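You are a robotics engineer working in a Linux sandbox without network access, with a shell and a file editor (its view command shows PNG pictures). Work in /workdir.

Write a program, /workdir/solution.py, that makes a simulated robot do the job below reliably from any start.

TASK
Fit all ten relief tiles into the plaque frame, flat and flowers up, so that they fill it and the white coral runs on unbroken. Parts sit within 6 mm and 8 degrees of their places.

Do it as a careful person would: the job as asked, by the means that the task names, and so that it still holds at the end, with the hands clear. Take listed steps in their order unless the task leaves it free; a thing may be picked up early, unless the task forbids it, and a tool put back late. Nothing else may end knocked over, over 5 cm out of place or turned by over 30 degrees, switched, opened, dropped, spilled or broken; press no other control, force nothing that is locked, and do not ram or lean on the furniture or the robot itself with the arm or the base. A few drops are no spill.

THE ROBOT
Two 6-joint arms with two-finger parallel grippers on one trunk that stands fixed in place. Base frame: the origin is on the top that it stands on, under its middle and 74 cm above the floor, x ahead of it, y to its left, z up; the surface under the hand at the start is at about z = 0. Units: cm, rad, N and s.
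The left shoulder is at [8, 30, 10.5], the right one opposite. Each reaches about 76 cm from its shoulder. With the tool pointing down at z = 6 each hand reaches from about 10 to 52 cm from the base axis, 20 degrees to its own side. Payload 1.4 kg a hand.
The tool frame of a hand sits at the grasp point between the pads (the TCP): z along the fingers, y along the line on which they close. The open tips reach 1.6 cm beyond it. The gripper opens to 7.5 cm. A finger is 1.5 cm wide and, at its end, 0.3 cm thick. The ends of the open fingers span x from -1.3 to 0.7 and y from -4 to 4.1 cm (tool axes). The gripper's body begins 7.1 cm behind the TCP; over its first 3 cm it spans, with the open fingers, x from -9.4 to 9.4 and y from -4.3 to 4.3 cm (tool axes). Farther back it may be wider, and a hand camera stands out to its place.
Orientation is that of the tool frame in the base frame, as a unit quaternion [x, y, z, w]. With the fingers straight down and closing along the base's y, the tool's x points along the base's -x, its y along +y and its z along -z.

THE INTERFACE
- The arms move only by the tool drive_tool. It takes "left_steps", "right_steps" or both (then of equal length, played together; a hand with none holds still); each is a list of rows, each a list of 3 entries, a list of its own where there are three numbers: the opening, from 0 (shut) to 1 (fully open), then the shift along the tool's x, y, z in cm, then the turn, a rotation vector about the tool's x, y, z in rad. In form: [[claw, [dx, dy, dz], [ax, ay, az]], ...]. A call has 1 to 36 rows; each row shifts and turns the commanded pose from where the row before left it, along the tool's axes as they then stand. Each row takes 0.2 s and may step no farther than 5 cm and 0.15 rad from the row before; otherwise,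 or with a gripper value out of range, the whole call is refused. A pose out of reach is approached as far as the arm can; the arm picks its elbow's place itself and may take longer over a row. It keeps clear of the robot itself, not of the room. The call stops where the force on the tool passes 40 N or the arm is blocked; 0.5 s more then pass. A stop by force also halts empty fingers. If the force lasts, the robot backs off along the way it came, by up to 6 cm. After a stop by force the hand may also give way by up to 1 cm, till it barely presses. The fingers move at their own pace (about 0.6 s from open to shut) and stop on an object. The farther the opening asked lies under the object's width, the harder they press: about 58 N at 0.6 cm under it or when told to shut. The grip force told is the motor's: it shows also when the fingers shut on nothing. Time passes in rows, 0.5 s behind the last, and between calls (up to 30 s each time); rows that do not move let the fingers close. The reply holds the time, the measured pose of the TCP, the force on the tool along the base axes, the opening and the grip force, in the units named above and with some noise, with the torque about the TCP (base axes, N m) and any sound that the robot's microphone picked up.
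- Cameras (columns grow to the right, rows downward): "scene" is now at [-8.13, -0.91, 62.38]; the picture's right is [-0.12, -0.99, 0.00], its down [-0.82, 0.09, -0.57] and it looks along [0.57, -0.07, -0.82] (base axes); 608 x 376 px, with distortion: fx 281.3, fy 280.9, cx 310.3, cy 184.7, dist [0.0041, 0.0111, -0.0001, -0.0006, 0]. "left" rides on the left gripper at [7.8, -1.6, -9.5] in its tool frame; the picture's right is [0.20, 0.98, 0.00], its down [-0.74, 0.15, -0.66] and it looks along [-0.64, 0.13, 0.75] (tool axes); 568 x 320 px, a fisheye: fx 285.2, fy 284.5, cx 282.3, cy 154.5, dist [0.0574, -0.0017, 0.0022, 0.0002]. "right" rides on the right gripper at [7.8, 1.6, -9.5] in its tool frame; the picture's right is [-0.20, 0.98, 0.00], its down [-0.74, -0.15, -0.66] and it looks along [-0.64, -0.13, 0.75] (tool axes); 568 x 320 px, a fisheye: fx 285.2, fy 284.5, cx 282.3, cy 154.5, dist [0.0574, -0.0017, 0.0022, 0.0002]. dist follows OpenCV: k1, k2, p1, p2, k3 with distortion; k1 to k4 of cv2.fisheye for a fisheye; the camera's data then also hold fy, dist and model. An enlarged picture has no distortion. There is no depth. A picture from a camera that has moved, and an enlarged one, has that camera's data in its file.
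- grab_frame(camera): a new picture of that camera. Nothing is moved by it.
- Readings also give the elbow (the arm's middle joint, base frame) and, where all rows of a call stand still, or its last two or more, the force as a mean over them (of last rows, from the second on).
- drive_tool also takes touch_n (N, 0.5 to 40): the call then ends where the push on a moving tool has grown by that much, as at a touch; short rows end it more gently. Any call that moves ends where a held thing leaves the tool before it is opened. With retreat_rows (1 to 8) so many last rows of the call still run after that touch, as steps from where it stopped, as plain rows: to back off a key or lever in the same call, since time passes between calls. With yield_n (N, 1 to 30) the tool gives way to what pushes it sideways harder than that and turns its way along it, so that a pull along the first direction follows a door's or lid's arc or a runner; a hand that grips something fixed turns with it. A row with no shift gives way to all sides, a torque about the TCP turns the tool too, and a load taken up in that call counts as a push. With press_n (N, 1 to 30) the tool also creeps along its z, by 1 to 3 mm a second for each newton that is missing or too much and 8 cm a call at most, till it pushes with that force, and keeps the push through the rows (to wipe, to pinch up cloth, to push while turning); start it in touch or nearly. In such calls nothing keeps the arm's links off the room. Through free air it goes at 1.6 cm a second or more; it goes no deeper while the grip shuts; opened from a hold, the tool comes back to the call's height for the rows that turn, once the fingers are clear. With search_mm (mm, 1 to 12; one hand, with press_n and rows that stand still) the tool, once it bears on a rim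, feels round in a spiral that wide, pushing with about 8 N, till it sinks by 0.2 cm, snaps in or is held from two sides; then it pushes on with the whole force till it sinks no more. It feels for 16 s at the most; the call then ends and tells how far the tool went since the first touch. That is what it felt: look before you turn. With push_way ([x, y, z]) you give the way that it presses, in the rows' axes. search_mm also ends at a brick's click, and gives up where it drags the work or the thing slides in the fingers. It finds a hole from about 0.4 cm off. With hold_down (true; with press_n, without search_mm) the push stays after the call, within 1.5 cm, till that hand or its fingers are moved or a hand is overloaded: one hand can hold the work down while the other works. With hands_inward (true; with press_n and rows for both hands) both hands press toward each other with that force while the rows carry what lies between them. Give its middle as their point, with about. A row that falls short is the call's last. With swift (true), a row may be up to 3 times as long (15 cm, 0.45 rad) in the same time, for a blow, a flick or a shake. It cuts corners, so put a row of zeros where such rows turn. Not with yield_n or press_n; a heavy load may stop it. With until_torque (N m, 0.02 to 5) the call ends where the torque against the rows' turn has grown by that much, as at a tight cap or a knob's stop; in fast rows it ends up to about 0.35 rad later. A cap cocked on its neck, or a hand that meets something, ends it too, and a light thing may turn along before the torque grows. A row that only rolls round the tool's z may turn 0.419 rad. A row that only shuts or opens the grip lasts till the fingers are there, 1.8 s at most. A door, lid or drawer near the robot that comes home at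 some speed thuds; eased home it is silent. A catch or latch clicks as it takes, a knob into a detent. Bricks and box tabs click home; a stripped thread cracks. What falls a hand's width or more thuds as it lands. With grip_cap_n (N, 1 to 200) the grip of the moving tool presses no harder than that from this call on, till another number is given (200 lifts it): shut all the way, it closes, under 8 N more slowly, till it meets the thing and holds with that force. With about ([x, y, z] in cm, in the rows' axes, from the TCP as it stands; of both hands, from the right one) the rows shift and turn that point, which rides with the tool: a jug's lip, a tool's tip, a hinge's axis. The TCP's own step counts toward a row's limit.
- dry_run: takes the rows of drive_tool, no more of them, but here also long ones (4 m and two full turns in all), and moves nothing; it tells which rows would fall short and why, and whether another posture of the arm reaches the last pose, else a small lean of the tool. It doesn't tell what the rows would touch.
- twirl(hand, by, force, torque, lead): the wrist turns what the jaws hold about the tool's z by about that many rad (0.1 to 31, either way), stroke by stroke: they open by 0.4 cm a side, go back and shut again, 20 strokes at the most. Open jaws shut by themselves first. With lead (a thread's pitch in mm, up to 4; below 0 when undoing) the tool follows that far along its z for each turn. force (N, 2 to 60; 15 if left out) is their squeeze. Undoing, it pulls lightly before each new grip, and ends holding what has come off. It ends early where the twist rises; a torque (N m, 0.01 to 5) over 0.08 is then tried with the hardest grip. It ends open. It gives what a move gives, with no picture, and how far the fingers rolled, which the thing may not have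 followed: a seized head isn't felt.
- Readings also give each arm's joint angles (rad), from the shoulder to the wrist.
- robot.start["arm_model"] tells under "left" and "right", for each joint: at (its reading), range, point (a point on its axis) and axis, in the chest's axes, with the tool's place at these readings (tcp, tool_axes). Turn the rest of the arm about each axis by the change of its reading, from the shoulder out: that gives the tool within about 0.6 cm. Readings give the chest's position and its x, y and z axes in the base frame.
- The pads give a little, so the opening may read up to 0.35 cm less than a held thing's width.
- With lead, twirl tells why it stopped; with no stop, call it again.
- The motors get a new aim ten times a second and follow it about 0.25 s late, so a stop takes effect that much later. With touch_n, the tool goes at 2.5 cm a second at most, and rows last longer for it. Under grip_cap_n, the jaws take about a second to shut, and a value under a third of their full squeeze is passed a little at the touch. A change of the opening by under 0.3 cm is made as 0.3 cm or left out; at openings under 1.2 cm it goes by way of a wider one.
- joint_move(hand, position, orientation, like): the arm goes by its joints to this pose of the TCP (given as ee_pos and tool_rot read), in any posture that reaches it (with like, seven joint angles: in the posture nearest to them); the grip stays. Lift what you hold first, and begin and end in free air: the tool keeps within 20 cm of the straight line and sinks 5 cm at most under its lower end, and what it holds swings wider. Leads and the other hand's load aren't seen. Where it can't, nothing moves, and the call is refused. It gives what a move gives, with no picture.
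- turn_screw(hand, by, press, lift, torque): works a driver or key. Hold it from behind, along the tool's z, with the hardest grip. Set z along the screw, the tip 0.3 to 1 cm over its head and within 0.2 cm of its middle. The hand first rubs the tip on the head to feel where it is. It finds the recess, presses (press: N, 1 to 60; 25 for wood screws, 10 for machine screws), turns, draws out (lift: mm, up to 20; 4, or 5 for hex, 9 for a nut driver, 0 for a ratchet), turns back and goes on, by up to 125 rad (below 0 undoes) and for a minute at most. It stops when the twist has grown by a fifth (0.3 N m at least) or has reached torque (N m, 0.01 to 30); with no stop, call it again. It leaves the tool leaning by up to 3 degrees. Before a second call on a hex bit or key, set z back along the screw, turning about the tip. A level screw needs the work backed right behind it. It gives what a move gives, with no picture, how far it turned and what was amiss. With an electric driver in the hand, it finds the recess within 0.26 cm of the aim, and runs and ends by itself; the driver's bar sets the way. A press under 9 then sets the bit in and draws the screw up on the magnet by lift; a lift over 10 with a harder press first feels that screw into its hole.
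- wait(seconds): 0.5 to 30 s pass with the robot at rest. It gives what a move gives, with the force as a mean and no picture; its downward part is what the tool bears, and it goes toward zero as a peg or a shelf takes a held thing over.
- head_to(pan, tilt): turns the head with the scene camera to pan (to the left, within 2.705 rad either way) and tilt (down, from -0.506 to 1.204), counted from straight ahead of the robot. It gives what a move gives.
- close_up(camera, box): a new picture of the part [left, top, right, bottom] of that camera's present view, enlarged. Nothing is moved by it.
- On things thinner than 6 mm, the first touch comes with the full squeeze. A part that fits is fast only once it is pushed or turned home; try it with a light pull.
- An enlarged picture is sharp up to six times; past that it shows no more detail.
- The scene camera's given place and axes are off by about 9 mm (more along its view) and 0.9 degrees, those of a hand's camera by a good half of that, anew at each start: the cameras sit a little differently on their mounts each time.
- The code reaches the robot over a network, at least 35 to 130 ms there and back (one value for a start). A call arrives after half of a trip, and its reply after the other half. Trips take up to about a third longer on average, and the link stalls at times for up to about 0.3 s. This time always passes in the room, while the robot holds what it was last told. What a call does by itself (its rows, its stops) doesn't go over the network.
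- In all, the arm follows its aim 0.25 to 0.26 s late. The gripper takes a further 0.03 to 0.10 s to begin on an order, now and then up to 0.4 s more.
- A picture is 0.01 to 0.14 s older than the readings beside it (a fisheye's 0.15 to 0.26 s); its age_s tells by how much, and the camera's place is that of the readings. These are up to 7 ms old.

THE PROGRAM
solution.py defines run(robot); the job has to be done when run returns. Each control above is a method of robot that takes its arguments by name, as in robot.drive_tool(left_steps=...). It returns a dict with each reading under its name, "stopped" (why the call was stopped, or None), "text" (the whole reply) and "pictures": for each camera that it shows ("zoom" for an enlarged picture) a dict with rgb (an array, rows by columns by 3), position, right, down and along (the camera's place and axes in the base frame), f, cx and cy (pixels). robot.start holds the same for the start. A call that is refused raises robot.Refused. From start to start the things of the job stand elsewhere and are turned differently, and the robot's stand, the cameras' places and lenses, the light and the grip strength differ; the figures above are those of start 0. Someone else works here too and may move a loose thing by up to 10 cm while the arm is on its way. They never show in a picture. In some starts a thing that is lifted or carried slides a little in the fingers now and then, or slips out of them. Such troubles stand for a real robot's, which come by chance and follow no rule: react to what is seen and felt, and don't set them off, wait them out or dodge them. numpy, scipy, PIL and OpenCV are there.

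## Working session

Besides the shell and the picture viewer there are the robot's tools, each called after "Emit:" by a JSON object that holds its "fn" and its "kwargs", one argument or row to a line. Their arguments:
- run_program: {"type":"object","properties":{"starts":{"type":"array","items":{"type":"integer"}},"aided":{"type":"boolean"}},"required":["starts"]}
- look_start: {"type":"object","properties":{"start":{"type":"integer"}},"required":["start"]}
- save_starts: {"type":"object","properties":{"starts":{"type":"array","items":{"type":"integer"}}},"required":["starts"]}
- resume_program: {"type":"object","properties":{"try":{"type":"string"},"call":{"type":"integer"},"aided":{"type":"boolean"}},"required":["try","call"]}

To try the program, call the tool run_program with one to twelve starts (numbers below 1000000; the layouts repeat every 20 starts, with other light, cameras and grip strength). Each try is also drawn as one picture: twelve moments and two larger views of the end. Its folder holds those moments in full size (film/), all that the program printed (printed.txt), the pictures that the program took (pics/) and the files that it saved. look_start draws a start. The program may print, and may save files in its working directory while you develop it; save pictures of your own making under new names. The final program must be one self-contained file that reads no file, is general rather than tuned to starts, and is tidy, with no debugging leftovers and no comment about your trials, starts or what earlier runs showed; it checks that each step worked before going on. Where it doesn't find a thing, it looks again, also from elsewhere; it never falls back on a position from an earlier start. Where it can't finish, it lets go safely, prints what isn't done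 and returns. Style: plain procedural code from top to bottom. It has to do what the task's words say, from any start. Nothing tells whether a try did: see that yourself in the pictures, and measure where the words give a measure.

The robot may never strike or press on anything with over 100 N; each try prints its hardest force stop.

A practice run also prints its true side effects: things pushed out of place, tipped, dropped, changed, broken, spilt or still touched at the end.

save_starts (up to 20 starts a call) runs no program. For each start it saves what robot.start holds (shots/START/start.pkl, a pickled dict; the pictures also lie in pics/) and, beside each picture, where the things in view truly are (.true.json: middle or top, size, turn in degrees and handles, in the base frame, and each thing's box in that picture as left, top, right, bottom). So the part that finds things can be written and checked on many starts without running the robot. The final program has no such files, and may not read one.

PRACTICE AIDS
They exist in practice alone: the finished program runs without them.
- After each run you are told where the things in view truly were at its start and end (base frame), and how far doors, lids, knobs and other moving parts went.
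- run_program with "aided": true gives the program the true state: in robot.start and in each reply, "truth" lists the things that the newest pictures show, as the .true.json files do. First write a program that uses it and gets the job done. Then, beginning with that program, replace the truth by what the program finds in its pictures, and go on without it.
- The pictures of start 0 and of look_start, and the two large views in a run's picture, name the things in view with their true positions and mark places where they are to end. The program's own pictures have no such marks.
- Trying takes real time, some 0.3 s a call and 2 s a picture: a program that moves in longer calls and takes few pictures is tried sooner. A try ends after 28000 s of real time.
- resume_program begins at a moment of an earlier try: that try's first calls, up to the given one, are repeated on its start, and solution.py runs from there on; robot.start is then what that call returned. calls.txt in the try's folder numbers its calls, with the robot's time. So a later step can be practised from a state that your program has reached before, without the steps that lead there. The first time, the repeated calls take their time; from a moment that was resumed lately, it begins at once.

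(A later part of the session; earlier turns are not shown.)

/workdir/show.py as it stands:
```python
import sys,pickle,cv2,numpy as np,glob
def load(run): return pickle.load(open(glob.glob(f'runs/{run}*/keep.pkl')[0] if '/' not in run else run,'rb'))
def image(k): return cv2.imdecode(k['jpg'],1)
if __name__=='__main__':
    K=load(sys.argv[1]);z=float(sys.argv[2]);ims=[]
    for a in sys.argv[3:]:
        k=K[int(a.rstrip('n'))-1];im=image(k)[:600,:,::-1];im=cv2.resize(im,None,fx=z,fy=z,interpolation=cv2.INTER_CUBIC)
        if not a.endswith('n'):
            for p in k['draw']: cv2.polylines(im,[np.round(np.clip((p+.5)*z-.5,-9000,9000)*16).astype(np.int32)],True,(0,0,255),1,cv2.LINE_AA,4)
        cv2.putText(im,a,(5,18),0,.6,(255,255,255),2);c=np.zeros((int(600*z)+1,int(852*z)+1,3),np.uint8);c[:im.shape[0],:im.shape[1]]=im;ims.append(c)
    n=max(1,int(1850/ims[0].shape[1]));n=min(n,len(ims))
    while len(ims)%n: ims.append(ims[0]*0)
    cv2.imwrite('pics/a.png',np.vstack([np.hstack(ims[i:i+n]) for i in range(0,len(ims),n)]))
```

Emit:
{"fn": "run_program", "kwargs": {
  "starts": [1,2,3,4]
}}

```text
start 1: the program ran to its end; ended at 962 s after 751 calls; force stops 0; side effects: none; picture: runs/010_start1/film.png
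truly, at the start (base frame, cm): plaque frame middle [35.0, 6.0, 1.2], turned -90.0 degrees; relief tile middle [19.8, 46.9, 2.4], turned 109.0 degrees; relief tile middle [23.8, 29.1, 2.2], turned -114.0 degrees; relief tile middle [37.0, 35.0, 2.4], turned -65.0 degrees; relief tile middle [39.7, 48.7, 2.1], turned -144.0 degrees; relief tile middle [55.1, 25.7, 2.0], turned 102.0 degrees; relief tile middle [22.2, -17.5, 2.2], turned 43.0 degrees; relief tile middle [24.4, -40.0, 2.1], turned 3.0 degrees; relief tile middle [34.2, -27.2, 2.4], turned -130.0 degrees; relief tile middle [56.1, -16.6, 1.7], turned 41.0 degrees; relief tile middle [49.2, -40.5, 1.7], turned 54.0 degrees; second tile board middle [35.7, -25.1, 0.5], turned -87.0 degrees; tile board middle [36.0, 36.0, 0.5], turned -90.0 degrees
truly, at the end (base frame, cm): plaque frame middle [35.0, 6.0, 1.2], turned -90.0 degrees; relief tile middle [30.2, 1.7, 2.6], turned -90.0 degrees; relief tile middle [39.4, 15.2, 2.4], turned -90.0 degrees; relief tile middle [33.6, 6.5, 2.6], turned -90.0 degrees; relief tile middle [30.9, -3.5, 2.4], turned -90.0 degrees; relief tile middle [38.6, 10.5, 2.6], turned -90.0 degrees; relief tile middle [29.5, 9.7, 2.4], turned -90.0 degrees; relief tile middle [39.2, -3.5, 2.6], turned -90.0 degrees; relief tile middle [31.3, 14.4, 2.6], turned -90.0 degrees; relief tile middle [40.6, 5.3, 2.6], turned -90.0 degrees; relief tile middle [38.6, 1.2, 2.4], turned -90.0 degrees
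Tile 3: the frame is not where it was expected.
All ten tiles lie flat in their places.

start 2: the program ran to its end; ended at 893 s after 780 calls; force stops 0; side effects: none; picture: runs/010_start2/film.png
truly, at the start (base frame, cm): plaque frame middle [30.0, 16.0, 1.2], turned -90.0 degrees; relief tile middle [17.1, 57.2, 2.4], turned -104.0 degrees; relief tile middle [18.8, 39.1, 2.2], turned -114.0 degrees; relief tile middle [32.0, 45.0, 2.4], turned -65.0 degrees; relief tile middle [48.0, 58.4, 1.9], turned -144.0 degrees; relief tile middle [49.8, 30.0, 1.4], turned -98.0 degrees; relief tile middle [18.0, -5.7, 2.2], turned 40.0 degrees; relief tile middle [24.0, -30.8, 1.4], turned 97.0 degrees; relief tile middle [29.4, -16.0, 2.4], turned -133.0 degrees; relief tile middle [51.7, -1.9, 1.4], turned -38.0 degrees; relief tile middle [47.1, -23.6, 2.2], turned -86.0 degrees; tile board middle [31.0, 46.0, 0.5], turned -90.0 degrees; second tile board middle [31.0, -14.0, 0.5], turned -90.0 degrees
truly, at the end (base frame, cm): plaque frame middle [30.0, 16.0, 1.2], turned -90.0 degrees; relief tile middle [25.2, 11.9, 2.6], turned -90.0 degrees; relief tile middle [34.5, 25.2, 2.4], turned -90.0 degrees; relief tile middle [28.6, 16.6, 2.6], turned -90.0 degrees; relief tile middle [26.0, 6.4, 2.4], turned -90.0 degrees; relief tile middle [33.6, 20.6, 2.6], turned -90.0 degrees; relief tile middle [24.5, 19.7, 2.4], turned -90.0 degrees; relief tile middle [34.2, 6.2, 2.6], turned -90.0 degrees; relief tile middle [26.3, 24.5, 2.6], turned -89.0 degrees; relief tile middle [35.6, 15.4, 2.6], turned -90.0 degrees; relief tile middle [33.6, 11.3, 2.4], turned -90.0 degrees
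Tile 1: the tile has been moved.
Tile 2: stopped in row 9 (left hand): the held thing left the tool; the commanded pose is now the measured one.
Tile 3: the arm fell short.
Tile 3: the tile is not where it was seen.
Tile 3: the arm fell short.
All ten tiles lie flat in their places.

start 3: the program ran to its end; ended at 3917 s after 2633 calls; force stops 1, the hardest at 54 N; side effects: none; picture: runs/010_start3/film.png
truly, at the start (base frame, cm): plaque frame middle [35.0, 6.0, 1.2], turned -90.0 degrees; relief tile middle [23.3, 43.9, 2.4], turned -6.0 degrees; relief tile middle [23.8, 29.1, 2.2], turned -114.0 degrees; relief tile middle [37.0, 35.0, 2.4], turned -65.0 degrees; relief tile middle [36.1, 53.2, 1.2], turned 101.0 degrees; relief tile middle [54.0, 28.6, 2.1], turned -178.0 degrees; relief tile middle [20.6, -17.9, 2.2], turned 44.0 degrees; relief tile middle [18.8, -36.0, 2.4], turned -96.0 degrees; relief tile middle [32.8, -27.3, 2.4], turned -128.0 degrees; relief tile middle [51.4, -20.5, 2.0], turned 112.0 degrees; relief tile middle [49.2, -39.3, 1.8], turned -15.0 degrees; second tile board middle [34.3, -25.2, 0.5], turned -86.0 degrees; tile board middle [36.0, 36.0, 0.5], turned -90.0 degrees
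truly, at the end (base frame, cm): plaque frame middle [35.0, 6.0, 1.2], turned -90.0 degrees; relief tile middle [30.2, 1.5, 2.6], turned -90.0 degrees; relief tile middle [39.4, 15.2, 2.4], turned -90.0 degrees; relief tile middle [33.3, 6.2, 3.2], turned -90.0 degrees; relief tile middle [31.0, -3.7, 2.4], turned -90.0 degrees; relief tile middle [37.8, 8.9, 2.6], turned -91.0 degrees; relief tile middle [29.5, 9.9, 2.4], turned -90.0 degrees; relief tile middle [39.2, -3.9, 2.6], turned -90.0 degrees; relief tile middle [31.3, 14.5, 2.6], turned -90.0 degrees; relief tile middle [39.1, 4.9, 4.1], turned -98.0 degrees; relief tile middle [38.6, 0.7, 2.4], turned -90.0 degrees
Tile 3: the tile has been moved.
Tile 3: the tile does not go in.
Tile 2: the tile is not where it was seen.
Tile 2: the tile is not where it was seen.
Tile 2: the tile is not where it was seen.
Tile 2: the tile does not go in.
Tile 2: stopped in row 5 (left hand): the force on the tool passed its limit at 54 N (the readings are from after the stop); the commanded pose is now the measured one.
Tile 2: the tile does not go in.
Tile 2: the tile does not go in.
Tile 2: the tile does not go in.
Tile 2: the tile is not where it was seen.
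Tile 2: the tile is not where it was seen.
Tile 4: the tile is not where it was seen.
Tile 8: the place is out of reach with this grasp.
Tile 8: the place is out of reach with this grasp.
Tile 8: the tile is not where it was seen.
Tile 8: the tile is not where it was seen.
Tile 8: the frame is not where it was expected.
Tile 8: the frame is not where it was expected.
Tile 8: the tile is not where it was seen.
Tile 8: the frame is not where it was expected.
Tile 2: the tile is not where it was seen.
Tile 2: the tile is not where it was seen.
Tile 0: the tile is not where it was seen.
Tile 9: the tile is not where it was seen.
Not done: tiles [0, 2, 3, 4, 7, 8, 9] are not in their places.

start 4: the program ran to its end; ended at 991 s after 747 calls; force stops 0; side effects: none; picture: runs/010_start4/film.png
truly, at the start (base frame, cm): plaque frame middle [30.0, 11.0, 1.2], turned -90.0 degrees; relief tile middle [15.8, 52.4, 2.4], turned -111.0 degrees; relief tile middle [18.8, 34.1, 2.2], turned -114.0 degrees; relief tile middle [32.0, 40.0, 2.4], turned -65.0 degrees; relief tile middle [41.9, 55.1, 1.9], turned 170.0 degrees; relief tile middle [51.9, 26.1, 1.4], turned 10.0 degrees; relief tile middle [16.7, -12.1, 2.2], turned 39.0 degrees; relief tile middle [15.5, -22.3, 2.4], turned 80.0 degrees; relief tile middle [28.1, -22.4, 2.4], turned -133.0 degrees; relief tile middle [52.6, -21.9, 1.4], turned 89.0 degrees; relief tile middle [48.7, -6.2, 1.7], turned -52.0 degrees; second tile board middle [29.7, -20.4, 0.5], turned -90.0 degrees; tile board middle [31.0, 41.0, 0.5], turned -90.0 degrees
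truly, at the end (base frame, cm): plaque frame middle [30.0, 11.0, 1.2], turned -90.0 degrees; relief tile middle [25.2, 7.1, 2.6], turned -90.0 degrees; relief tile middle [34.4, 20.2, 2.4], turned -90.0 degrees; relief tile middle [28.8, 11.7, 2.6], turned -90.0 degrees; relief tile middle [25.9, 1.5, 2.4], turned -90.0 degrees; relief tile middle [33.6, 15.6, 2.6], turned -90.0 degrees; relief tile middle [24.5, 14.9, 2.4], turned -90.0 degrees; relief tile middle [34.2, 1.1, 2.6], turned -90.0 degrees; relief tile middle [26.3, 19.5, 2.6], turned -90.0 degrees; relief tile middle [35.6, 10.3, 2.6], turned -90.0 degrees; relief tile middle [33.7, 6.0, 2.4], turned -89.0 degrees
Tile 4: stopped in row 11 (left hand): the held thing left the tool; the commanded pose is now the measured one.
Tile 6: stopped in row 11 (right hand): the held thing left the tool; the commanded pose is now the measured one.
Tile 3: stopped in row 14 (left hand): the held thing left the tool; the commanded pose is now the measured one.
All ten tiles lie flat in their places.
```

```bash
cd /workdir && ls runs/010_start1 runs/010_start1/film | head -30; du -sh runs; df -h /workdir | tail -1; grep -n "PRINT\|SEATED\|STOP\|survey\|SOUND\|judge.*NO" runs/010_start3/log.txt | cut -c1-250 | head -40
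```

```text
runs/010_start1:
calls.txt
film
film.png
keep.pkl
log.txt
pics
printed.txt
solution.py

runs/010_start1/film:
00_0s.png
01_55s.png
02_86s.png
03_118s.png
04_172s.png
05_251s.png
06_346s.png
07_464s.png
08_644s.png
09_755s.png
10_891s.png
11_962s.png
2.2G	runs
/dev/vda        252G  3.6G   78G   5% /
23:  54.3 c40 survey [0, 1, 2, 3, 4, 5, 6, 7, 8, 9] [] [array([0.79, 0.64, 1.3 ])] [ 36.46   7.48   3.35   1.57 -90.37]
56: 111.4 c79 SEATED 1 1:[ 0.1  -0.04  0.05]
67: 153.2 c106   STOP right stopped in row 14 (right hand): the force on the tool changed by as much as was asked; the commanded pose now lies on the row's line, as far along as the tool got [ 0.04 -0.1   3.49 -0.   -0.   -0.  ] [ 1.25  0.7   1.38  1
105: 210.3 c155 SEATED 7 1:[0.02 0.03 0.04] 7:[0.12 0.02 0.15]
165: 295.6 c223 SEATED 5 1:[-0.05  0.02  0.  ] 7:[ 0.08 -0.01  0.09] 5:[ 0.18  0.27 -0.37]
178: 347.8 c257   STOP left stopped in row 15 (left hand): the force on the tool changed by as much as was asked; the commanded pose now lies on the row's line, as far along as the tool got [-0.28 -0.11  3.12  0.    0.   -0.01] [-0.73 -0.21  2.52  0.
213: 392.6 c300 SEATED 4 1:[-0.02 -0.06  0.02] 7:[ 0.14 -0.23  0.18] 5:[ 0.31  0.1  -0.14] 4:[ 0.18 -0.01  0.23]
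224: 441.2 c328   STOP right stopped in row 14 (right hand): the force on the tool changed by as much as was asked; the commanded pose now lies on the row's line, as far along as the tool got [ 0.17 -0.34  3.41 -0.01 -0.   -0.  ] [1.28 0.59 1.54 0.83
259: 500.8 c374 SEATED 8 1:[-0.16 -0.03  0.28] 7:[-0.02 -0.07  0.26] 5:[0.33 0.16 0.07] 4:[ 0.06  0.08 -0.04] 8:[0.08 0.05 0.04]
295: 541.1 c416 SEATED 2 1:[-0.15  0.03  0.23] 7:[-0.01 -0.    0.24] 5:[ 0.22  0.27 -0.1 ] 4:[0.06 0.15 0.09] 8:[0.11 0.14 0.03] 2:[0.29 0.02 0.21]
328: 578.0 c455 SEATED 0 1:[-0.22  0.11  0.33] 7:[-0.06  0.05  0.38] 5:[0.08 0.21 0.54] 4:[-0.01  0.21  0.11] 8:[0.06 0.24 0.24] 2:[0.23 0.07 0.13] 0:[0.23 0.1  0.03]
364: 645.6 c506 SEATED 9 1:[-0.07  0.16 -0.59] 7:[-0.06  0.05  0.38] 5:[0.08 0.21 0.54] 4:[ 0.04  0.21 -0.4 ] 8:[0.02 0.18 0.1 ] 2:[ 0.01 -0.06 -0.04] 0:[ 0.22  0.09 -0.19] 9:[0.08 0.07 0.02]
404: 709.3 c554 SEATED 6 1:[-0.07  0.16 -0.59] 7:[-0.06  0.05  0.38] 5:[0.08 0.21 0.54] 4:[ 0.04  0.21 -0.4 ] 8:[-0.06  0.15  0.37] 2:[-0.03 -0.09  0.07] 0:[0.22 0.06 0.19] 9:[0.01 0.06 0.58] 6:[-0.14 -0.05  0.21]
411: 731.6 c563 PRINT Tile 3: the tile has been moved.
539: 906.1 c704   STOP left stopped in row 7 (left hand): the force on the tool changed by as much as was asked; the commanded pose now lies on the row's line, as far along as the tool got [-0.15 -0.28  5.85 -0.01 -0.   -0.  ] [0.67 0.81 1.19 1.05 0.
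541: 909.2 c706 PRINT Tile 3: the tile does not go in.
665:1071.2 c842 SEATED 3 1:[-0.07  0.16 -0.59] 7:[-0.06  0.05  0.38] 5:[0.08 0.21 0.54] 4:[ 0.04  0.21 -0.4 ] 8:[-0.06  0.16  0.22] 2:[ 0.01 -0.11  0.1 ] 0:[ 0.2  -0.    0.27] 9:[ 0.04  0.09 -0.17] 6:[-0.09  0.13  0.55] 3:[-0.03  0.18  0.14]
670:1084.1 c849   judge scene 7 p265 share 0.96/2 NO
678:1084.1 c849   judge scene 2 p265 share 0.96/6 NO
680:1084.1 c849   judge scene 0 p265 share 0.96/7 NO
682:1084.1 c849   judge scene 9 p265 share 0.96/8 NO
692:1084.1 c863 survey [0, 2, 7, 9] [1, 3, 4, 5, 6, 8] [array([36.25,  8.68,  1.3 ]), array([1.36, 0.64, 1.3 ]), array([35.12,  8.39,  1.3 ]), array([38.05,  7.24,  1.3 ]), array([2.14, 1.74, 1.3 ])] [ 36.47   7.5    3.32   1.58 -90.13]
702:1110.3 c870 PRINT Tile 2: the tile is not where it was seen.
717:1120.6 c876   judge scene 7 p277 share 0.96/7 NO
723:1120.6 c890 survey [0, 7, 9] [1, 3, 4, 5, 6, 8] [array([36.15,  8.56,  1.3 ]), array([1.25, 0.5 , 1.3 ]), array([35.03,  8.49,  1.3 ]), array([37.99,  7.04,  1.3 ]), array([2.14, 1.82, 1.3 ])] [ 36.43   7.5    3.35   1.57 -90.16]
726:1149.4 c895   STOP left the arm fell short [ 3.65 -1.23  0.13 -0.01  0.    0.11] [-1.7   0.08  1.72  1.16  0.02  0.13]
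733:1159.2 c904   STOP left the arm fell short [ 2.55 -1.06  0.21 -0.01 -0.    0.04] [-1.64  0.09  1.72  1.26  0.05  0.59]
744:1204.7 c923 PRINT Tile 2: the tile is not where it was seen.
763:1215.5 c943 survey [0, 7, 9] [1, 3, 4, 5, 6, 8] [array([36.21,  8.64,  1.3 ]), array([1.11, 0.67, 1.3 ]), array([35.03,  8.46,  1.3 ]), array([37.91,  7.12,  1.3 ]), array([1.99, 2.01, 1.3 ])] [ 36.41   7.49   3.37   1.6  -90.12]
766:1244.4 c948   STOP left the arm fell short [ 3.9  -1.36  0.04 -0.01  0.    0.1 ] [-1.7   0.07  1.73  1.17  0.05  0.3 ]
773:1254.3 c957   STOP left the arm fell short [ 2.84 -1.34 -0.19 -0.01 -0.    0.05] [-1.64  0.08  1.73  1.26  0.05  0.59]
824:1361.9 c1008   judge scene 0 p323 share 0.95/7 NO
826:1361.9 c1008   judge scene 9 p323 share 0.95/8 NO
832:1361.9 c1022 survey [0, 7, 9] [1, 3, 4, 5, 6, 8] [array([36.17,  8.61,  1.3 ]), array([1.27, 0.64, 1.3 ]), array([35.06,  8.45,  1.3 ]), array([37.88,  7.09,  1.3 ]), array([2.12, 1.82, 1.3 ])] [ 36.44   7.48   3.33   1.67 -90.13]
854:1395.8 c1031   judge scene 7 p334 share 0.95/7 NO
860:1395.8 c1045 survey [0, 7, 9] [1, 3, 4, 5, 6, 8] [array([36.18,  8.57,  1.3 ]), array([1.56, 0.5 , 1.3 ]), array([35.08,  8.41,  1.3 ]), array([37.96,  7.18,  1.3 ]), array([2.18, 1.68, 1.3 ])] [ 36.44   7.49   3.34   1.62 -90.13]
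863:1425.1 c1050   STOP left the arm fell short [ 3.33 -0.81  0.17 -0.01 -0.    0.11] [-1.69  0.08  1.72  1.16  0.02  0.12]
870:1435.1 c1059   STOP left the arm fell short [ 2.89 -0.99 -0.2  -0.02 -0.    0.06] [-1.64  0.1   1.7   1.26  0.04  0.42]
883:1480.7 c1080 PRINT Tile 2: the tile is not where it was seen.
902:1489.5 c1099 survey [0, 7, 9] [1, 3, 4, 5, 6, 8] [array([36.32,  8.54,  1.3 ]), array([1.54, 0.62, 1.3 ]), array([35.03,  8.39,  1.3 ]), array([37.96,  7.36,  1.3 ]), array([2.15, 1.85, 1.3 ])] [ 36.43   7.48   3.37   1.62 -90.13]
```

View /workdir/runs/010_start4/film.png

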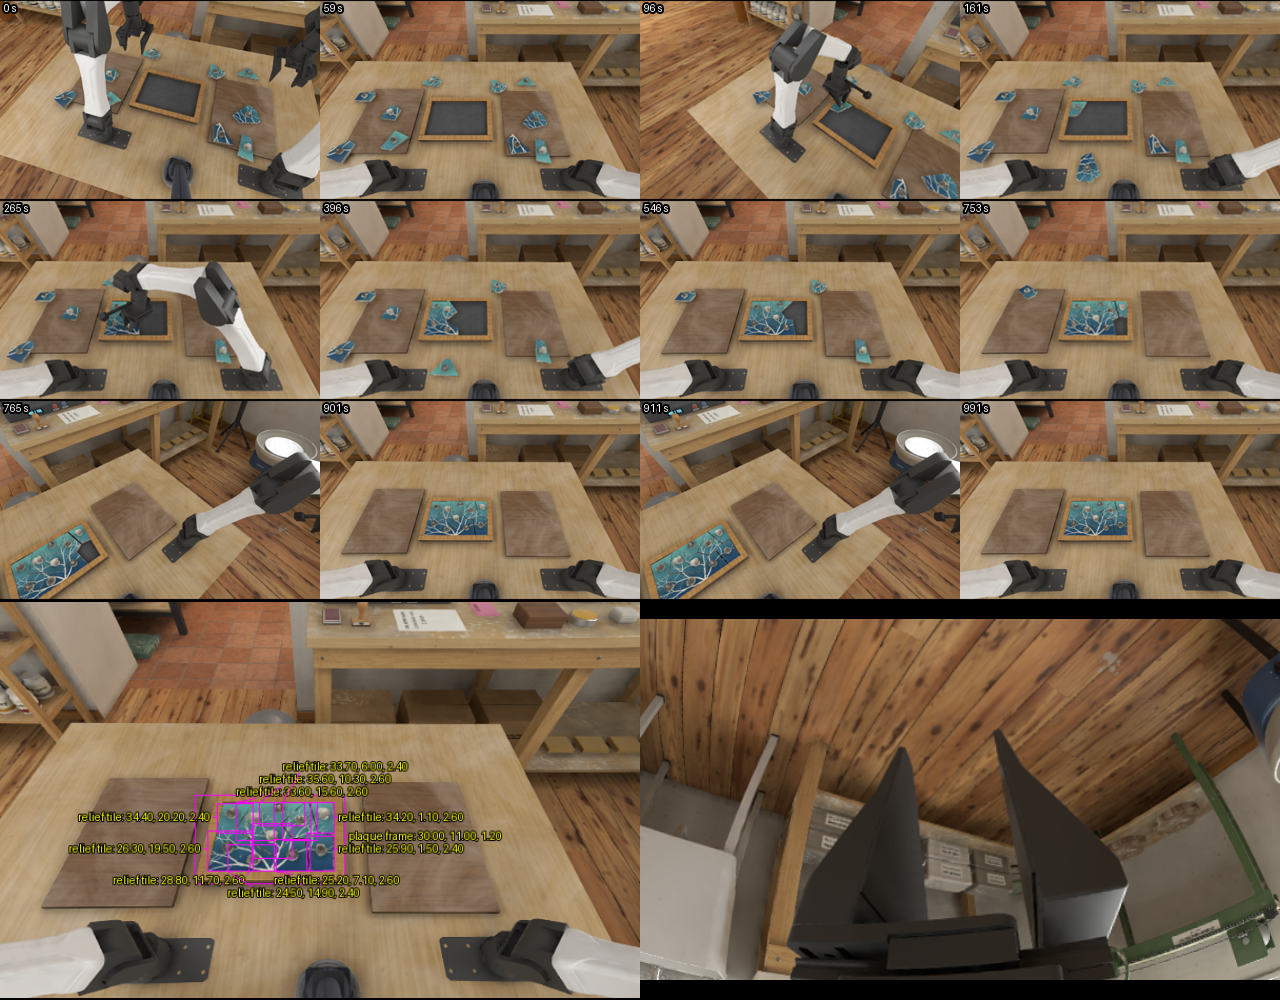

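```bash
cd /workdir && sed -n '666,702p' runs/010_start3/log.txt | cut -c1-200; for s in 1 2 4; do echo $s; grep -B1 "judge scene" runs/010_start$s/log.txt | grep lie | tail -10 | cut -c14-70; done
```

```text
1084.1 c849   plaque p265 scene 0.78/1 [36.47  7.5   3.32] [ 0.86 -1.33 -0.14] 1:0.91 7:0.74 5:0.62 4:0.86 8:0.82 2:0.55 0:0.62 9:0.70 6:0.87 3:0.77
1084.1 c849     lie 1 off [-0.14  0.11 -0.06] z 0.05..0.13 entry [-0.  0.  0.] clear -0.06 of 0.08
1084.1 c849   judge scene 1 p265 share 0.96/1 OK
1084.1 c849     lie 7 off [-0.19  0.33  0.04] z -0.46..-0.38 entry [-0.    0.05  0.  ] clear -0.11 of 0.08
1084.1 c849   judge scene 7 p265 share 0.96/2 NO
1084.1 c849     lie 5 off [-0.07  0.13  0.98] z -0.21..0.09 entry [-0.45  0.12  0.  ] clear -0.06 of 0.20
1084.1 c849   judge scene 5 p265 share 0.96/3 OK
1084.1 c849     lie 4 off [0.01 0.28 0.31] z -0.17..-0.09 entry [-0.21 -0.17  0.01] clear -0.20 of 0.25
1084.1 c849   judge scene 4 p265 share 0.96/4 OK
1084.1 c849     lie 8 off [-0.06  0.43  0.14] z -0.17..-0.08 entry [-0.09  0.08  0.07] clear -0.36 of -0.00
1084.1 c849   judge scene 8 p265 share 0.96/5 OK
1084.1 c849     lie 2 off [-0.06  0.26  0.4 ] z -0.50..-0.31 entry [-0.14  0.1   0.14] clear -0.07 of 0.10
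1084.1 c849   judge scene 2 p265 share 0.96/6 NO
1084.1 c849     lie 0 off [-0.04  0.44 -0.01] z -0.67..-0.58 entry [-0.03  0.11  0.31] clear -0.15 of 0.17
1084.1 c849   judge scene 0 p265 share 0.96/7 NO
1084.1 c849     lie 9 off [-0.24  0.49 -0.14] z -0.57..-0.40 entry [-0.38 -0.03  0.04] clear -0.41 of 0.11
1084.1 c849   judge scene 9 p265 share 0.96/8 NO
1084.1 c849     lie 6 off [-0.08  0.05  0.37] z 0.20..0.32 entry [0.08 0.08 0.  ] clear -0.04 of 0.00
1084.1 c849   judge scene 6 p265 share 0.96/9 OK
1084.1 c849     lie 3 off [-0.05  0.37  0.31] z -0.21..-0.08 entry [-0.45  0.19 -0.  ] clear 0.04 of 0.27
1084.1 c849   judge scene 3 p265 share 0.96/10 OK
1084.1 c853   identify p267 [36.25  8.68] 0.85 0 [ 31.6    3.21   2.66   2.16 -90.08]
1084.1 c854   identify p268 [1.36 0.64] 0.12 2 [-4.59  2.45  0.53 17.22 35.7 ]
1084.1 c858   identify p270 [35.12  8.39] 0.85 0 [ 30.36   3.48   1.84   2.08 -89.98]
1084.1 c862   identify p272 [38.05  7.24] 0.24 2 [  38.2     3.02    1.98    4.13 -151.66]
1084.1 c863   identify p273 [2.14 1.74] 0.00 None None
1084.1 c863 survey [0, 2, 7, 9] [1, 3, 4, 5, 6, 8] [array([36.25,  8.68,  1.3 ]), array([1.36, 0.64, 1.3 ]), array([35.12,  8.39,  1.3 ]), array([38.05,  7.24,  1.3 ]), array([2.14, 1.74, 1.3 ])] [ 36
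1084.1 c863 choose 7 ['left', 'right'] 0 cost 0.05 left lean 0 q [-0.38  0.27  1.8   1.05  0.01  0.38] None tile [ 33.34  16.98   2.98   1.05 -90.1 ]
1107.8 c867   identify p274 [33.34 16.98] 0.87 7 [ 31.74  13.95   1.55   1.31 -88.61]
1107.8 c867   sight 7 p274 share 0.88/17 [ 31.74  13.95   1.55   1.31 -88.61] in tips [ 1.28 -3.12  9.59] F [-0.6, 1.3, -1.2] 338
1107.8 c867 choose 7 ['left'] 0 cost 0.07 left lean 0 q [-0.46  0.28  1.86  0.99 -0.02  0.49] None tile [ 31.74  13.95   1.55   1.31 -88.61]
1107.8 c867   plaque p274 left 0.68/5 [35.4   4.71  1.95] [-1.23 -0.64  1.3 ] 1:0.81 5:0.60 4:0.89 8:0.68 6:0.81 3:0.68
1107.8 c867     lie 7 off [-0.07  0.04  0.06] z -0.20..-0.13 entry [0.05 0.14 0.  ] clear 0.01 of 0.13
1107.8 c867   judge left 7 p274 share 0.89/18 OK
1107.8 c867 choose 2 ['left', 'right'] 0 cost 0.04 left lean 0 q [-0.57  0.52  1.45  1.17  0.01  0.57] None tile [ 35.6    7.99   2.9    0.72 -89.73]
1110.3 c870   identify p275 [35.6   7.99] 0.39 2 [29.66 -0.55  0.13  5.33 45.48]
1110.3 c870 PRINT Tile 2: the tile is not where it was seen.
1
   lie 1 off [-0.04 -0.29  0.09] z 0.28..0.40 entry [ 0.1
   lie 7 off [ 0.02 -0.08  0.42] z -0.15..-0.13 entry [0.
   lie 5 off [ 0.17 -0.29  0.54] z 0.07..0.26 entry [0.22
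   lie 4 off [ 0.23 -0.1   0.48] z 0.10..0.24 entry [ 0.1
   lie 8 off [0.09 0.27 0.3 ] z -0.06..-0.01 entry [0.07 
   lie 2 off [0.09 0.13 0.22] z -0.50..-0.47 entry [ 0.08
   lie 0 off [0.24 0.09 0.08] z -0.41..-0.23 entry [0.05 
   lie 9 off [-0.07  0.24  0.  ] z -0.33..-0.26 entry [ 0
   lie 6 off [-0.    0.03 -0.14] z 0.15..0.23 entry [-0.0
   lie 3 off [ 0.25 -0.23  0.31] z 0.15..0.26 entry [0.05
2
   lie 4 off [-0.2   0.15  0.53] z -0.10..0.01 entry [ 0.
   lie 8 off [-0.27  0.32  0.29] z -0.12..-0.01 entry [ 0
   lie 6 off [0.   0.35 0.09] z -0.22..-0.15 entry [-0.22
   lie 1 off [-0.18 -0.06 -0.12] z 0.25..0.33 entry [-0.0
   lie 7 off [-0.36  0.18  1.24] z -0.31..-0.17 entry [-0
   lie 5 off [-0.16  0.05  0.52] z -0.17..0.04 entry [0.1
   lie 4 off [-0.21  0.15  0.54] z -0.09..-0.00 entry [ 0
   lie 8 off [-0.3   0.34  0.39] z -0.16..-0.02 entry [ 0
   lie 6 off [0.02 0.31 0.17] z -0.09..-0.08 entry [0. 0.
   lie 3 off [-0.    0.05  0.07] z 0.03..0.12 entry [-0.4
4
   lie 1 off [-0.12 -0.01 -0.13] z 0.11..0.17 entry [-0.0
   lie 5 off [-0.16 -0.02 -0.69] z -0.01..0.28 entry [-0.
   lie 4 off [-0.01  0.24  0.45] z -0.09..-0.06 entry [-0
   lie 8 off [-0.01  0.26  0.25] z 0.01..0.08 entry [0.01
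   lie 6 off [0.21 0.17 0.19] z 0.14..0.19 entry [0.05 0.
   lie 3 off [0.04 0.15 0.1 ] z -0.18..-0.16 entry [-0.09
   lie 7 off [-0.23  0.17 -0.07] z -0.35..-0.20 entry [-0
   lie 2 off [-0.18  0.49 -0.6 ] z -0.72..-0.40 entry [-0
   lie 0 off [-0.28  0.2  -0.49] z -0.35..-0.20 entry [-0
   lie 9 off [0.08 0.44 0.86] z -0.32..-0.25 entry [ 0.03
```

```bash
cd /workdir && python3 show.py 010_start3 1 265 265n 273 274n
```

```text
(no output)
```

View /workdir/pics/a.png

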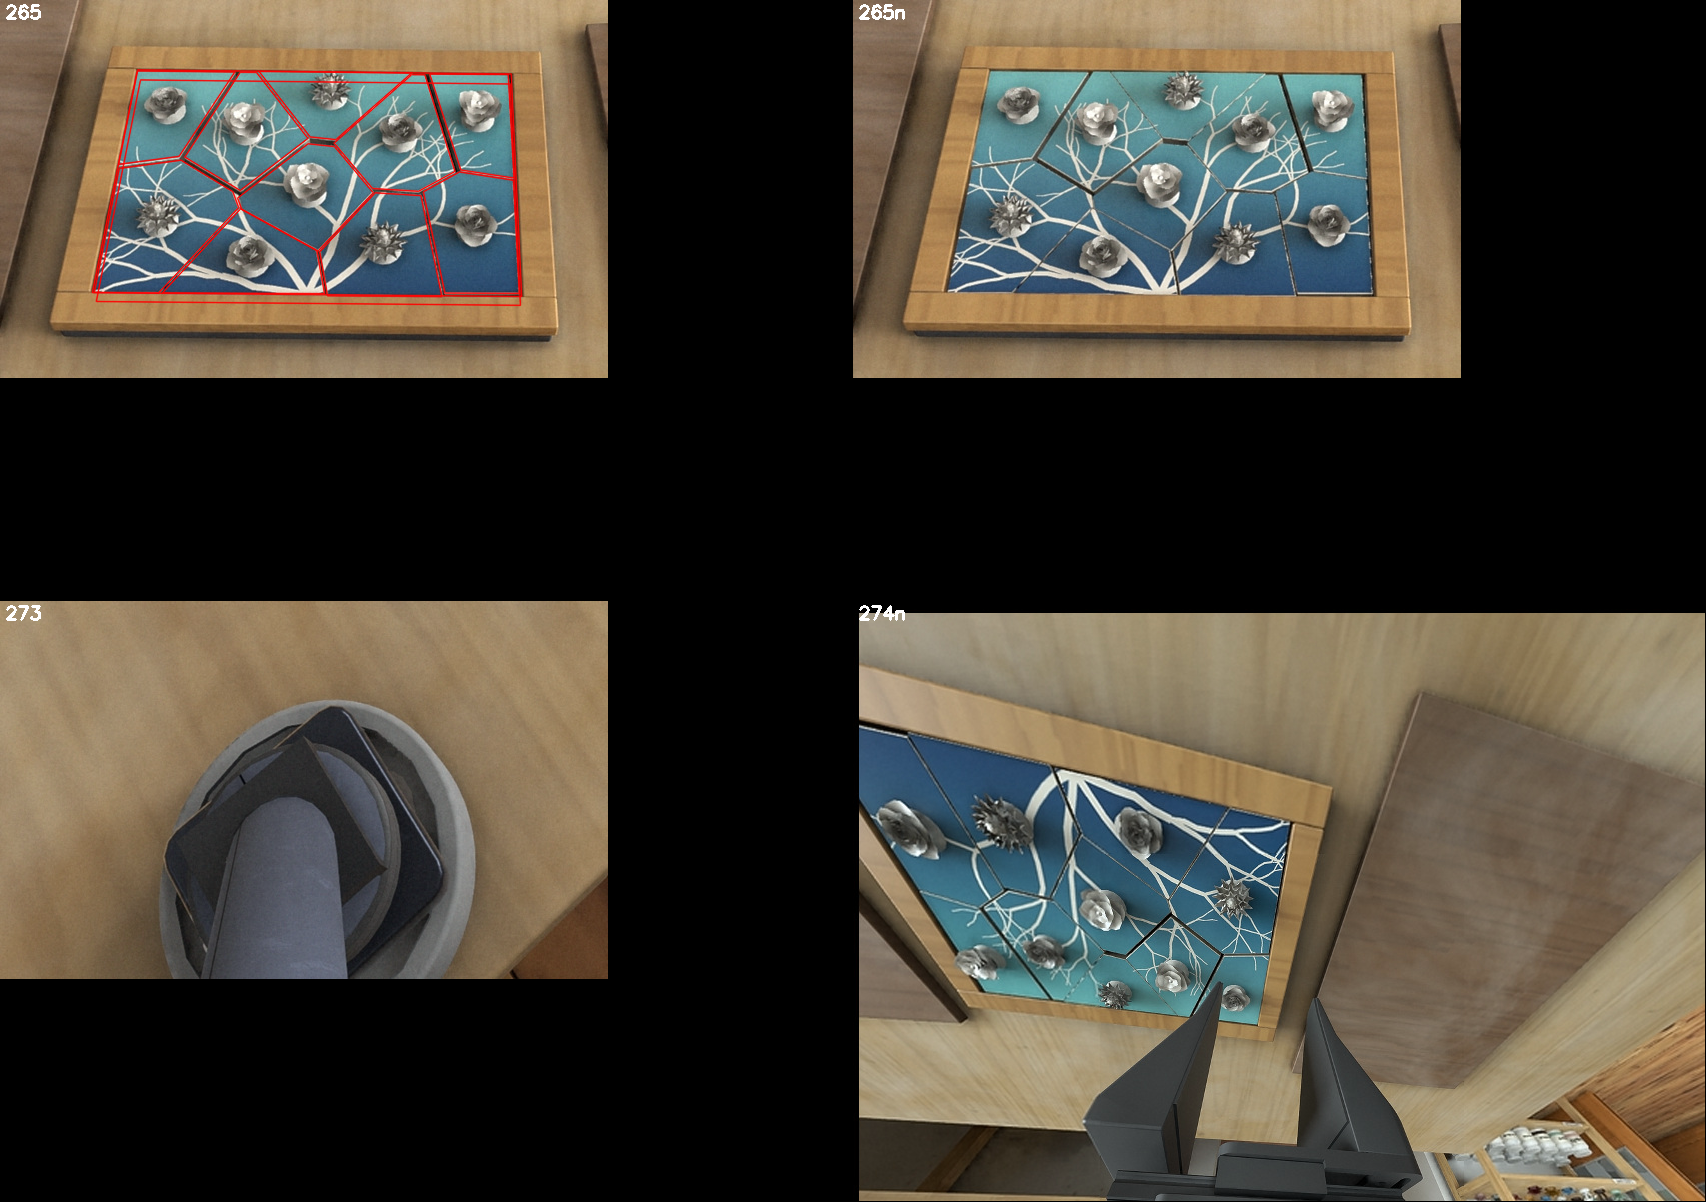

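```bash
cd /workdir && for s in 2 4; do grep -B2 -A4 "left the tool.*\[" runs/010_start$s/log.txt | grep -v "choose\|PRINT" | cut -c1-175 | sed 's/the commanded pose is now the measured one//'; done; grep -B8 -A3 "PRINT Tile 3: the frame" runs/010_start1/log.txt | cut -c1-220; grep -B7 -A2 "PRINT Tile 3" runs/010_start2/log.txt | cut -c1-200
```

```text
 374.2 c330   sight 2 p112 share 0.85/1 [ 33.3   44.53   1.18   4.32 -62.78] in tips [-0.79  0.23  0.3 ] F [-2.6, -2.0, 0.5] 67
 375.4 c333   sight 2 p113 share 0.90/1 [ 33.28  44.52   1.16   4.24 -62.71] in tips [-0.84  0.07  0.38] F [-1.3, -1.4, -0.1] 67
 381.4 c335   STOP left stopped in row 9 (left hand): the held thing left the tool;  [ 0.1  -0.15 -1.54  0.01 -0.01  0.01] [ 0.52  0.
 385.2 c340   sight 2 p114 share 0.92/1 [ 33.42  43.88   1.07   4.34 -57.75] in tips [-1.04  0.08  7.91] F [1.2, 0.0, -0.3] 67
 299.9 c210   sight 4 p70 share 0.91/1 [50.81 26.29  0.44  0.56 11.92] in tips [-1.05 -0.04  3.57] F [-0.2, -0.1, 1.1] 170
 301.8 c213   sight 4 p71 share 0.85/1 [50.84 26.42  0.43  0.4  12.12] in tips [-0.75 -0.09  0.29] F [-4.0, -0.2, 0.3] 170
 308.3 c215   STOP left stopped in row 11 (left hand): the held thing left the tool;  [ 0.23  0.25 -0.25  0.    0.    0.  ] [ 0.04  0
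 312.2 c220   sight 4 p72 share 0.93/1 [51.3  26.59  0.48  0.63 12.44] in tips [-0.74  0.1   7.63] F [2.5, 0.5, 0.0] 186
--
 648.6 c491   sight 6 p150 share 0.90/1 [ 16.22 -23.92   1.75   4.28  83.62] in tips [-1.32  0.08  3.45] F [-0.2, -0.9, 1.4] 61
 650.5 c494   sight 6 p151 share 0.82/1 [ 16.32 -23.75   1.79   4.02  83.26] in tips [-1.09 -0.09  0.46] F [0.9, 0.4, 0.5] 61
 656.6 c496   STOP right stopped in row 11 (right hand): the held thing left the tool;  [ 0.05  0.1  -0.02  0.    0.   -0.01] [ 0.95 
 664.5 c500   identify p152 [ 16.32 -23.75] 0.95 6 [ 14.86 -19.9    1.69   5.22  86.69]
 664.5 c500   sight 6 p152 share 0.95/17 [ 14.86 -19.9    1.69   5.22  86.69] in tips [1.91 2.65 8.13] F [1.4, 0.4, -0.1] 61
--
 738.7 c561   held 3 p170 share 0.91/1 moved [ 0.24  0.01  0.12 -0.08  0.19  0.08] gap 2.67 25.2 F [0.5, 0.5, -1.8]
 738.7 c561 seat 3 left [-1.09  0.45  1.62  1.13  0.06 -0.8 ]
 743.1 c562   STOP left stopped in row 14 (left hand): the held thing left the tool;  [19.95 40.93  0.26 -0.01 -0.08 -2.49] [-1.09  0
 750.8 c568   plaque p172 scene 0.59/16 [30.7  10.96  1.61] [0.24 0.02 0.08] 1:0.87 7:0.78 5:0.70 4:0.88 8:0.95 2:0.61 0:0.80 9:0.85 6:0.86
 750.8 c568     lie 1 off [-0.25 -0.2   0.13] z 0.15..0.23 entry [-0.05  0.05  0.  ] clear -0.18 of 0.03
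 750.8 c568   judge scene 1 p172 share 0.94/1 OK
 799.1 c641   plaque p200 left 0.49/25 [35.2   7.76  2.59] [2.88 3.03 0.49] 1:0.78 7:0.43 5:0.31 4:0.76 8:0.60 2:0.13 0:0.03 6:0.01
 799.1 c641     lie 3 off [-0.02 -0.84 -1.03] z 5.16..5.27 entry [0.08 0.22 0.  ] clear -0.81 of 0.00
 803.9 c644   held 3 p201 share 0.87/1 moved [ 0.01 -0.01 -0.02  0.15  0.19  0.01] gap 2.69 25.5 F [1.0, -1.1, 0.9]
 803.9 c644   plaque p201 left 0.48/25 [35.38  9.84  2.34] [-0.04  3.01  0.32] 1:0.39 7:0.22 5:0.07 4:0.11 8:0.10 2:0.06 0:0.08 9:0.10 6:0.23
 803.9 c644     lie 3 off [ 2.52 -0.26 -0.09] z 2.51..2.84 entry [0.08 0.22 0.  ] clear -2.45 of 0.00
 808.5 c647   held 3 p202 share 0.89/1 moved [-0.01  0.    0.01 -0.07 -0.05 -0.08] gap 2.69 25.4 F [2.2, -3.0, -0.3]
 821.8 c651   STOP left stopped in row 14 (left hand): the force on the tool changed by as much as was asked; the commanded pose now lies on the row's line, as far along as the tool got [ 0.07 -0.38  3.47 -0.   -0.   -0.
 824.8 c653 SETDOWN
 824.8 c653 PRINT Tile 3: the frame is not where it was expected.
 826.1 c654 choose 3 ['left', 'right'] 0 cost 0.41 left lean 10 q [ 0.55  0.65  1.32  1.27 -0.32 -0.92] None tile [  39.56   47.11    2.26   15.63 -143.04]
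 827.3 c657   sight 3 p203 share 0.97/1 [  38.78   47.02    2.1    15.79 -142.26] in tips [2.29 1.01 7.37] F [-0.3, -0.5, -1.1] 23
 827.3 c657 choose 3 ['left'] 0 cost 0.40 left lean 10 q [ 0.55  0.62  1.36  1.26 -0.32 -0.92] None tile [  38.78   47.02    2.1    15.79 -142.26]
 605.0 c550   sight 3 p183 share 0.92/17 [  49.1    57.93    1.49   23.64 -144.53] in tips [ 2.84 -3.48  8.45] F [-1.5, -0.8, -0.4] 28
 605.0 c550 choose 3 ['left'] 150 cost 3.72 left lean 36 q [ 0.62  0.98  0.7   1.22 -0.1   0.07] [ 27.5 -12.5   1.3   0.   90. ] tile [  49.1    57.93    1.49   23.64 -144.53]
 607.6 c553   sight 3 p184 share 0.93/1 [  48.16   57.61    0.43   25.71 -143.85] in tips [ 2.5  -0.06  4.5 ] F [1.8, 1.7, -0.2] 32
 609.0 c556   identify p185 [48.16 57.61] 0.89 3 [  48.9    58.65    1.49   23.58 -143.01]
 609.0 c556   sight 3 p185 share 0.90/17 [  48.9    58.65    1.49   23.58 -143.01] in tips [ 0.01 -0.21  2.68] F [-2.9, -1.7, -1.1] 32
 610.1 c559   sight 3 p186 share 0.91/1 [  48.81   58.54    1.35   23.98 -143.09] in tips [ 0.2  -0.23  2.82] F [0.3, -0.6, -1.1] 32
 611.9 c560   STOP left the arm fell short [-1.63 -0.76 -0.2   0.    0.02 -0.02] [ 0.64  1.02  0.63  1.25 -0.1   0.09]
 611.9 c560 PRINT Tile 3: the arm fell short.
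 614.1 c561 choose 3 ['left', 'right'] 0 cost 26.31 left lean 36 q [ 0.73  1.25  0.24  1.56 -0.5  -0.63] None tile [  48.81   58.54    1.35   23.98 -143.09]
 620.3 c565 choose 3 ['left', 'right'] 150 cost 4.70 left lean 36 q [ 0.63  1.01  0.66  1.24 -0.09  0.08] [ 27.5 -12.5   1.3   0.   90. ] tile [  48.81   58.54    1.35   23.98 -143.09]
--
 629.5 c568 choose 3 ['left'] 150 cost 2.82 left lean 36 q [ 0.62  0.95  0.76  1.17 -0.08  0.1 ] [ 27.5 -12.5   1.3   0.   90. ] tile [  49.09   58.07    1.39   22.82 -142.39]
 632.1 c571   sight 3 p189 share 0.94/1 [  48.52   58.02    0.82   23.77 -141.61] in tips [2.52 0.63 3.59] F [0.6, -0.3, 1.3] 32
 633.3 c574   sight 3 p190 share 0.93/1 [  48.61   58.49    1.18   22.8  -141.04] in tips [1.44 0.5  2.76] F [-1.2, -1.5, 0.2] 32
 634.5 c577   sight 3 p191 share 0.92/1 [  48.8    58.6     1.4    22.74 -141.17] in tips [ 1.21 -0.05  2.59] F [3.5, 1.9, -0.4] 32
 636.1 c580   identify p192 [48.8 58.6] 0.94 3 [  49.38   58.88    2.24    6.74 -139.56]
 636.1 c580   sight 3 p192 share 0.94/17 [  49.38   58.88    2.24    6.74 -139.56] in tips [-0.76 -0.15  0.38] F [-6.5, -2.9, 4.6] 32
 638.4 c583   identify p193 [49.38 58.88] 0.10 3 [ 63.58  63.72   0.99  16.98 127.04]
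 638.4 c583 PRINT Tile 3: the tile is not where it was seen.
 647.0 c589   plaque p195 scene 0.68/5 [28.6  18.23  3.2 ] [ 0.43 -0.21  0.55] 1:0.88 7:0.75 5:0.65 4:0.86 8:0.04 6:0.94
 647.0 c589     lie 1 off [-0.23  0.03 -0.14] z 0.12..0.19 entry [-0.07  0.07  0.  ] clear -0.16 of 0.01
--
 678.0 c620   sight 3 p208 share 0.65/1 [  49.51   59.22    1.71   20.3  -140.91] in tips [-0.35  0.32  0.88] F [-6.6, -3.6, -1.6] 32
 679.2 c623   sight 3 p209 share 0.86/1 [  49.18   58.91    1.35   20.82 -141.17] in tips [0.99 0.49 1.32] F [-5.4, -3.4, -0.9] 32
 680.4 c626   sight 3 p210 share 0.82/1 [  49.1    58.9     1.27   21.04 -141.25] in tips [0.64 0.44 1.03] F [2.7, 3.2, 0.6] 32
 686.0 c630   held 3 p211 share 0.91/2 moved [ 0.66  0.03  0.68 -0.08  2.1   1.65] gap 2.7 26.0 F [3.2, 1.6, -1.4]
 693.0 c631   STOP left the arm fell short [-0.43  0.13 -2.06  0.04 -0.03 -0.  ] [-1.    0.35  1.56  0.64 -0.34 -0.44]
 703.1 c635   STOP left stopped in row 3 (left hand): the force on the tool changed by as much as was asked; the commanded pose now lies on the row's line, as far along as the tool got [ 0.41 -0.45  6
 705.8 c637 SETDOWN
 705.8 c637 PRINT Tile 3: the arm fell short.
 705.8 c637 choose 3 ['left', 'right'] 0 cost 27.13 left lean 36 q [ 0.73  1.2   0.24  1.56 -0.5  -0.59] None tile [  49.4    58.57    4.05   22.1  -141.43]
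 712.3 c638   STOP left the arm fell short [ 0.01 -0.19 -1.81  0.   -0.01  0.  ] [ 2.3   0.55  1.15  1.25 -0.   -0.  ]
```

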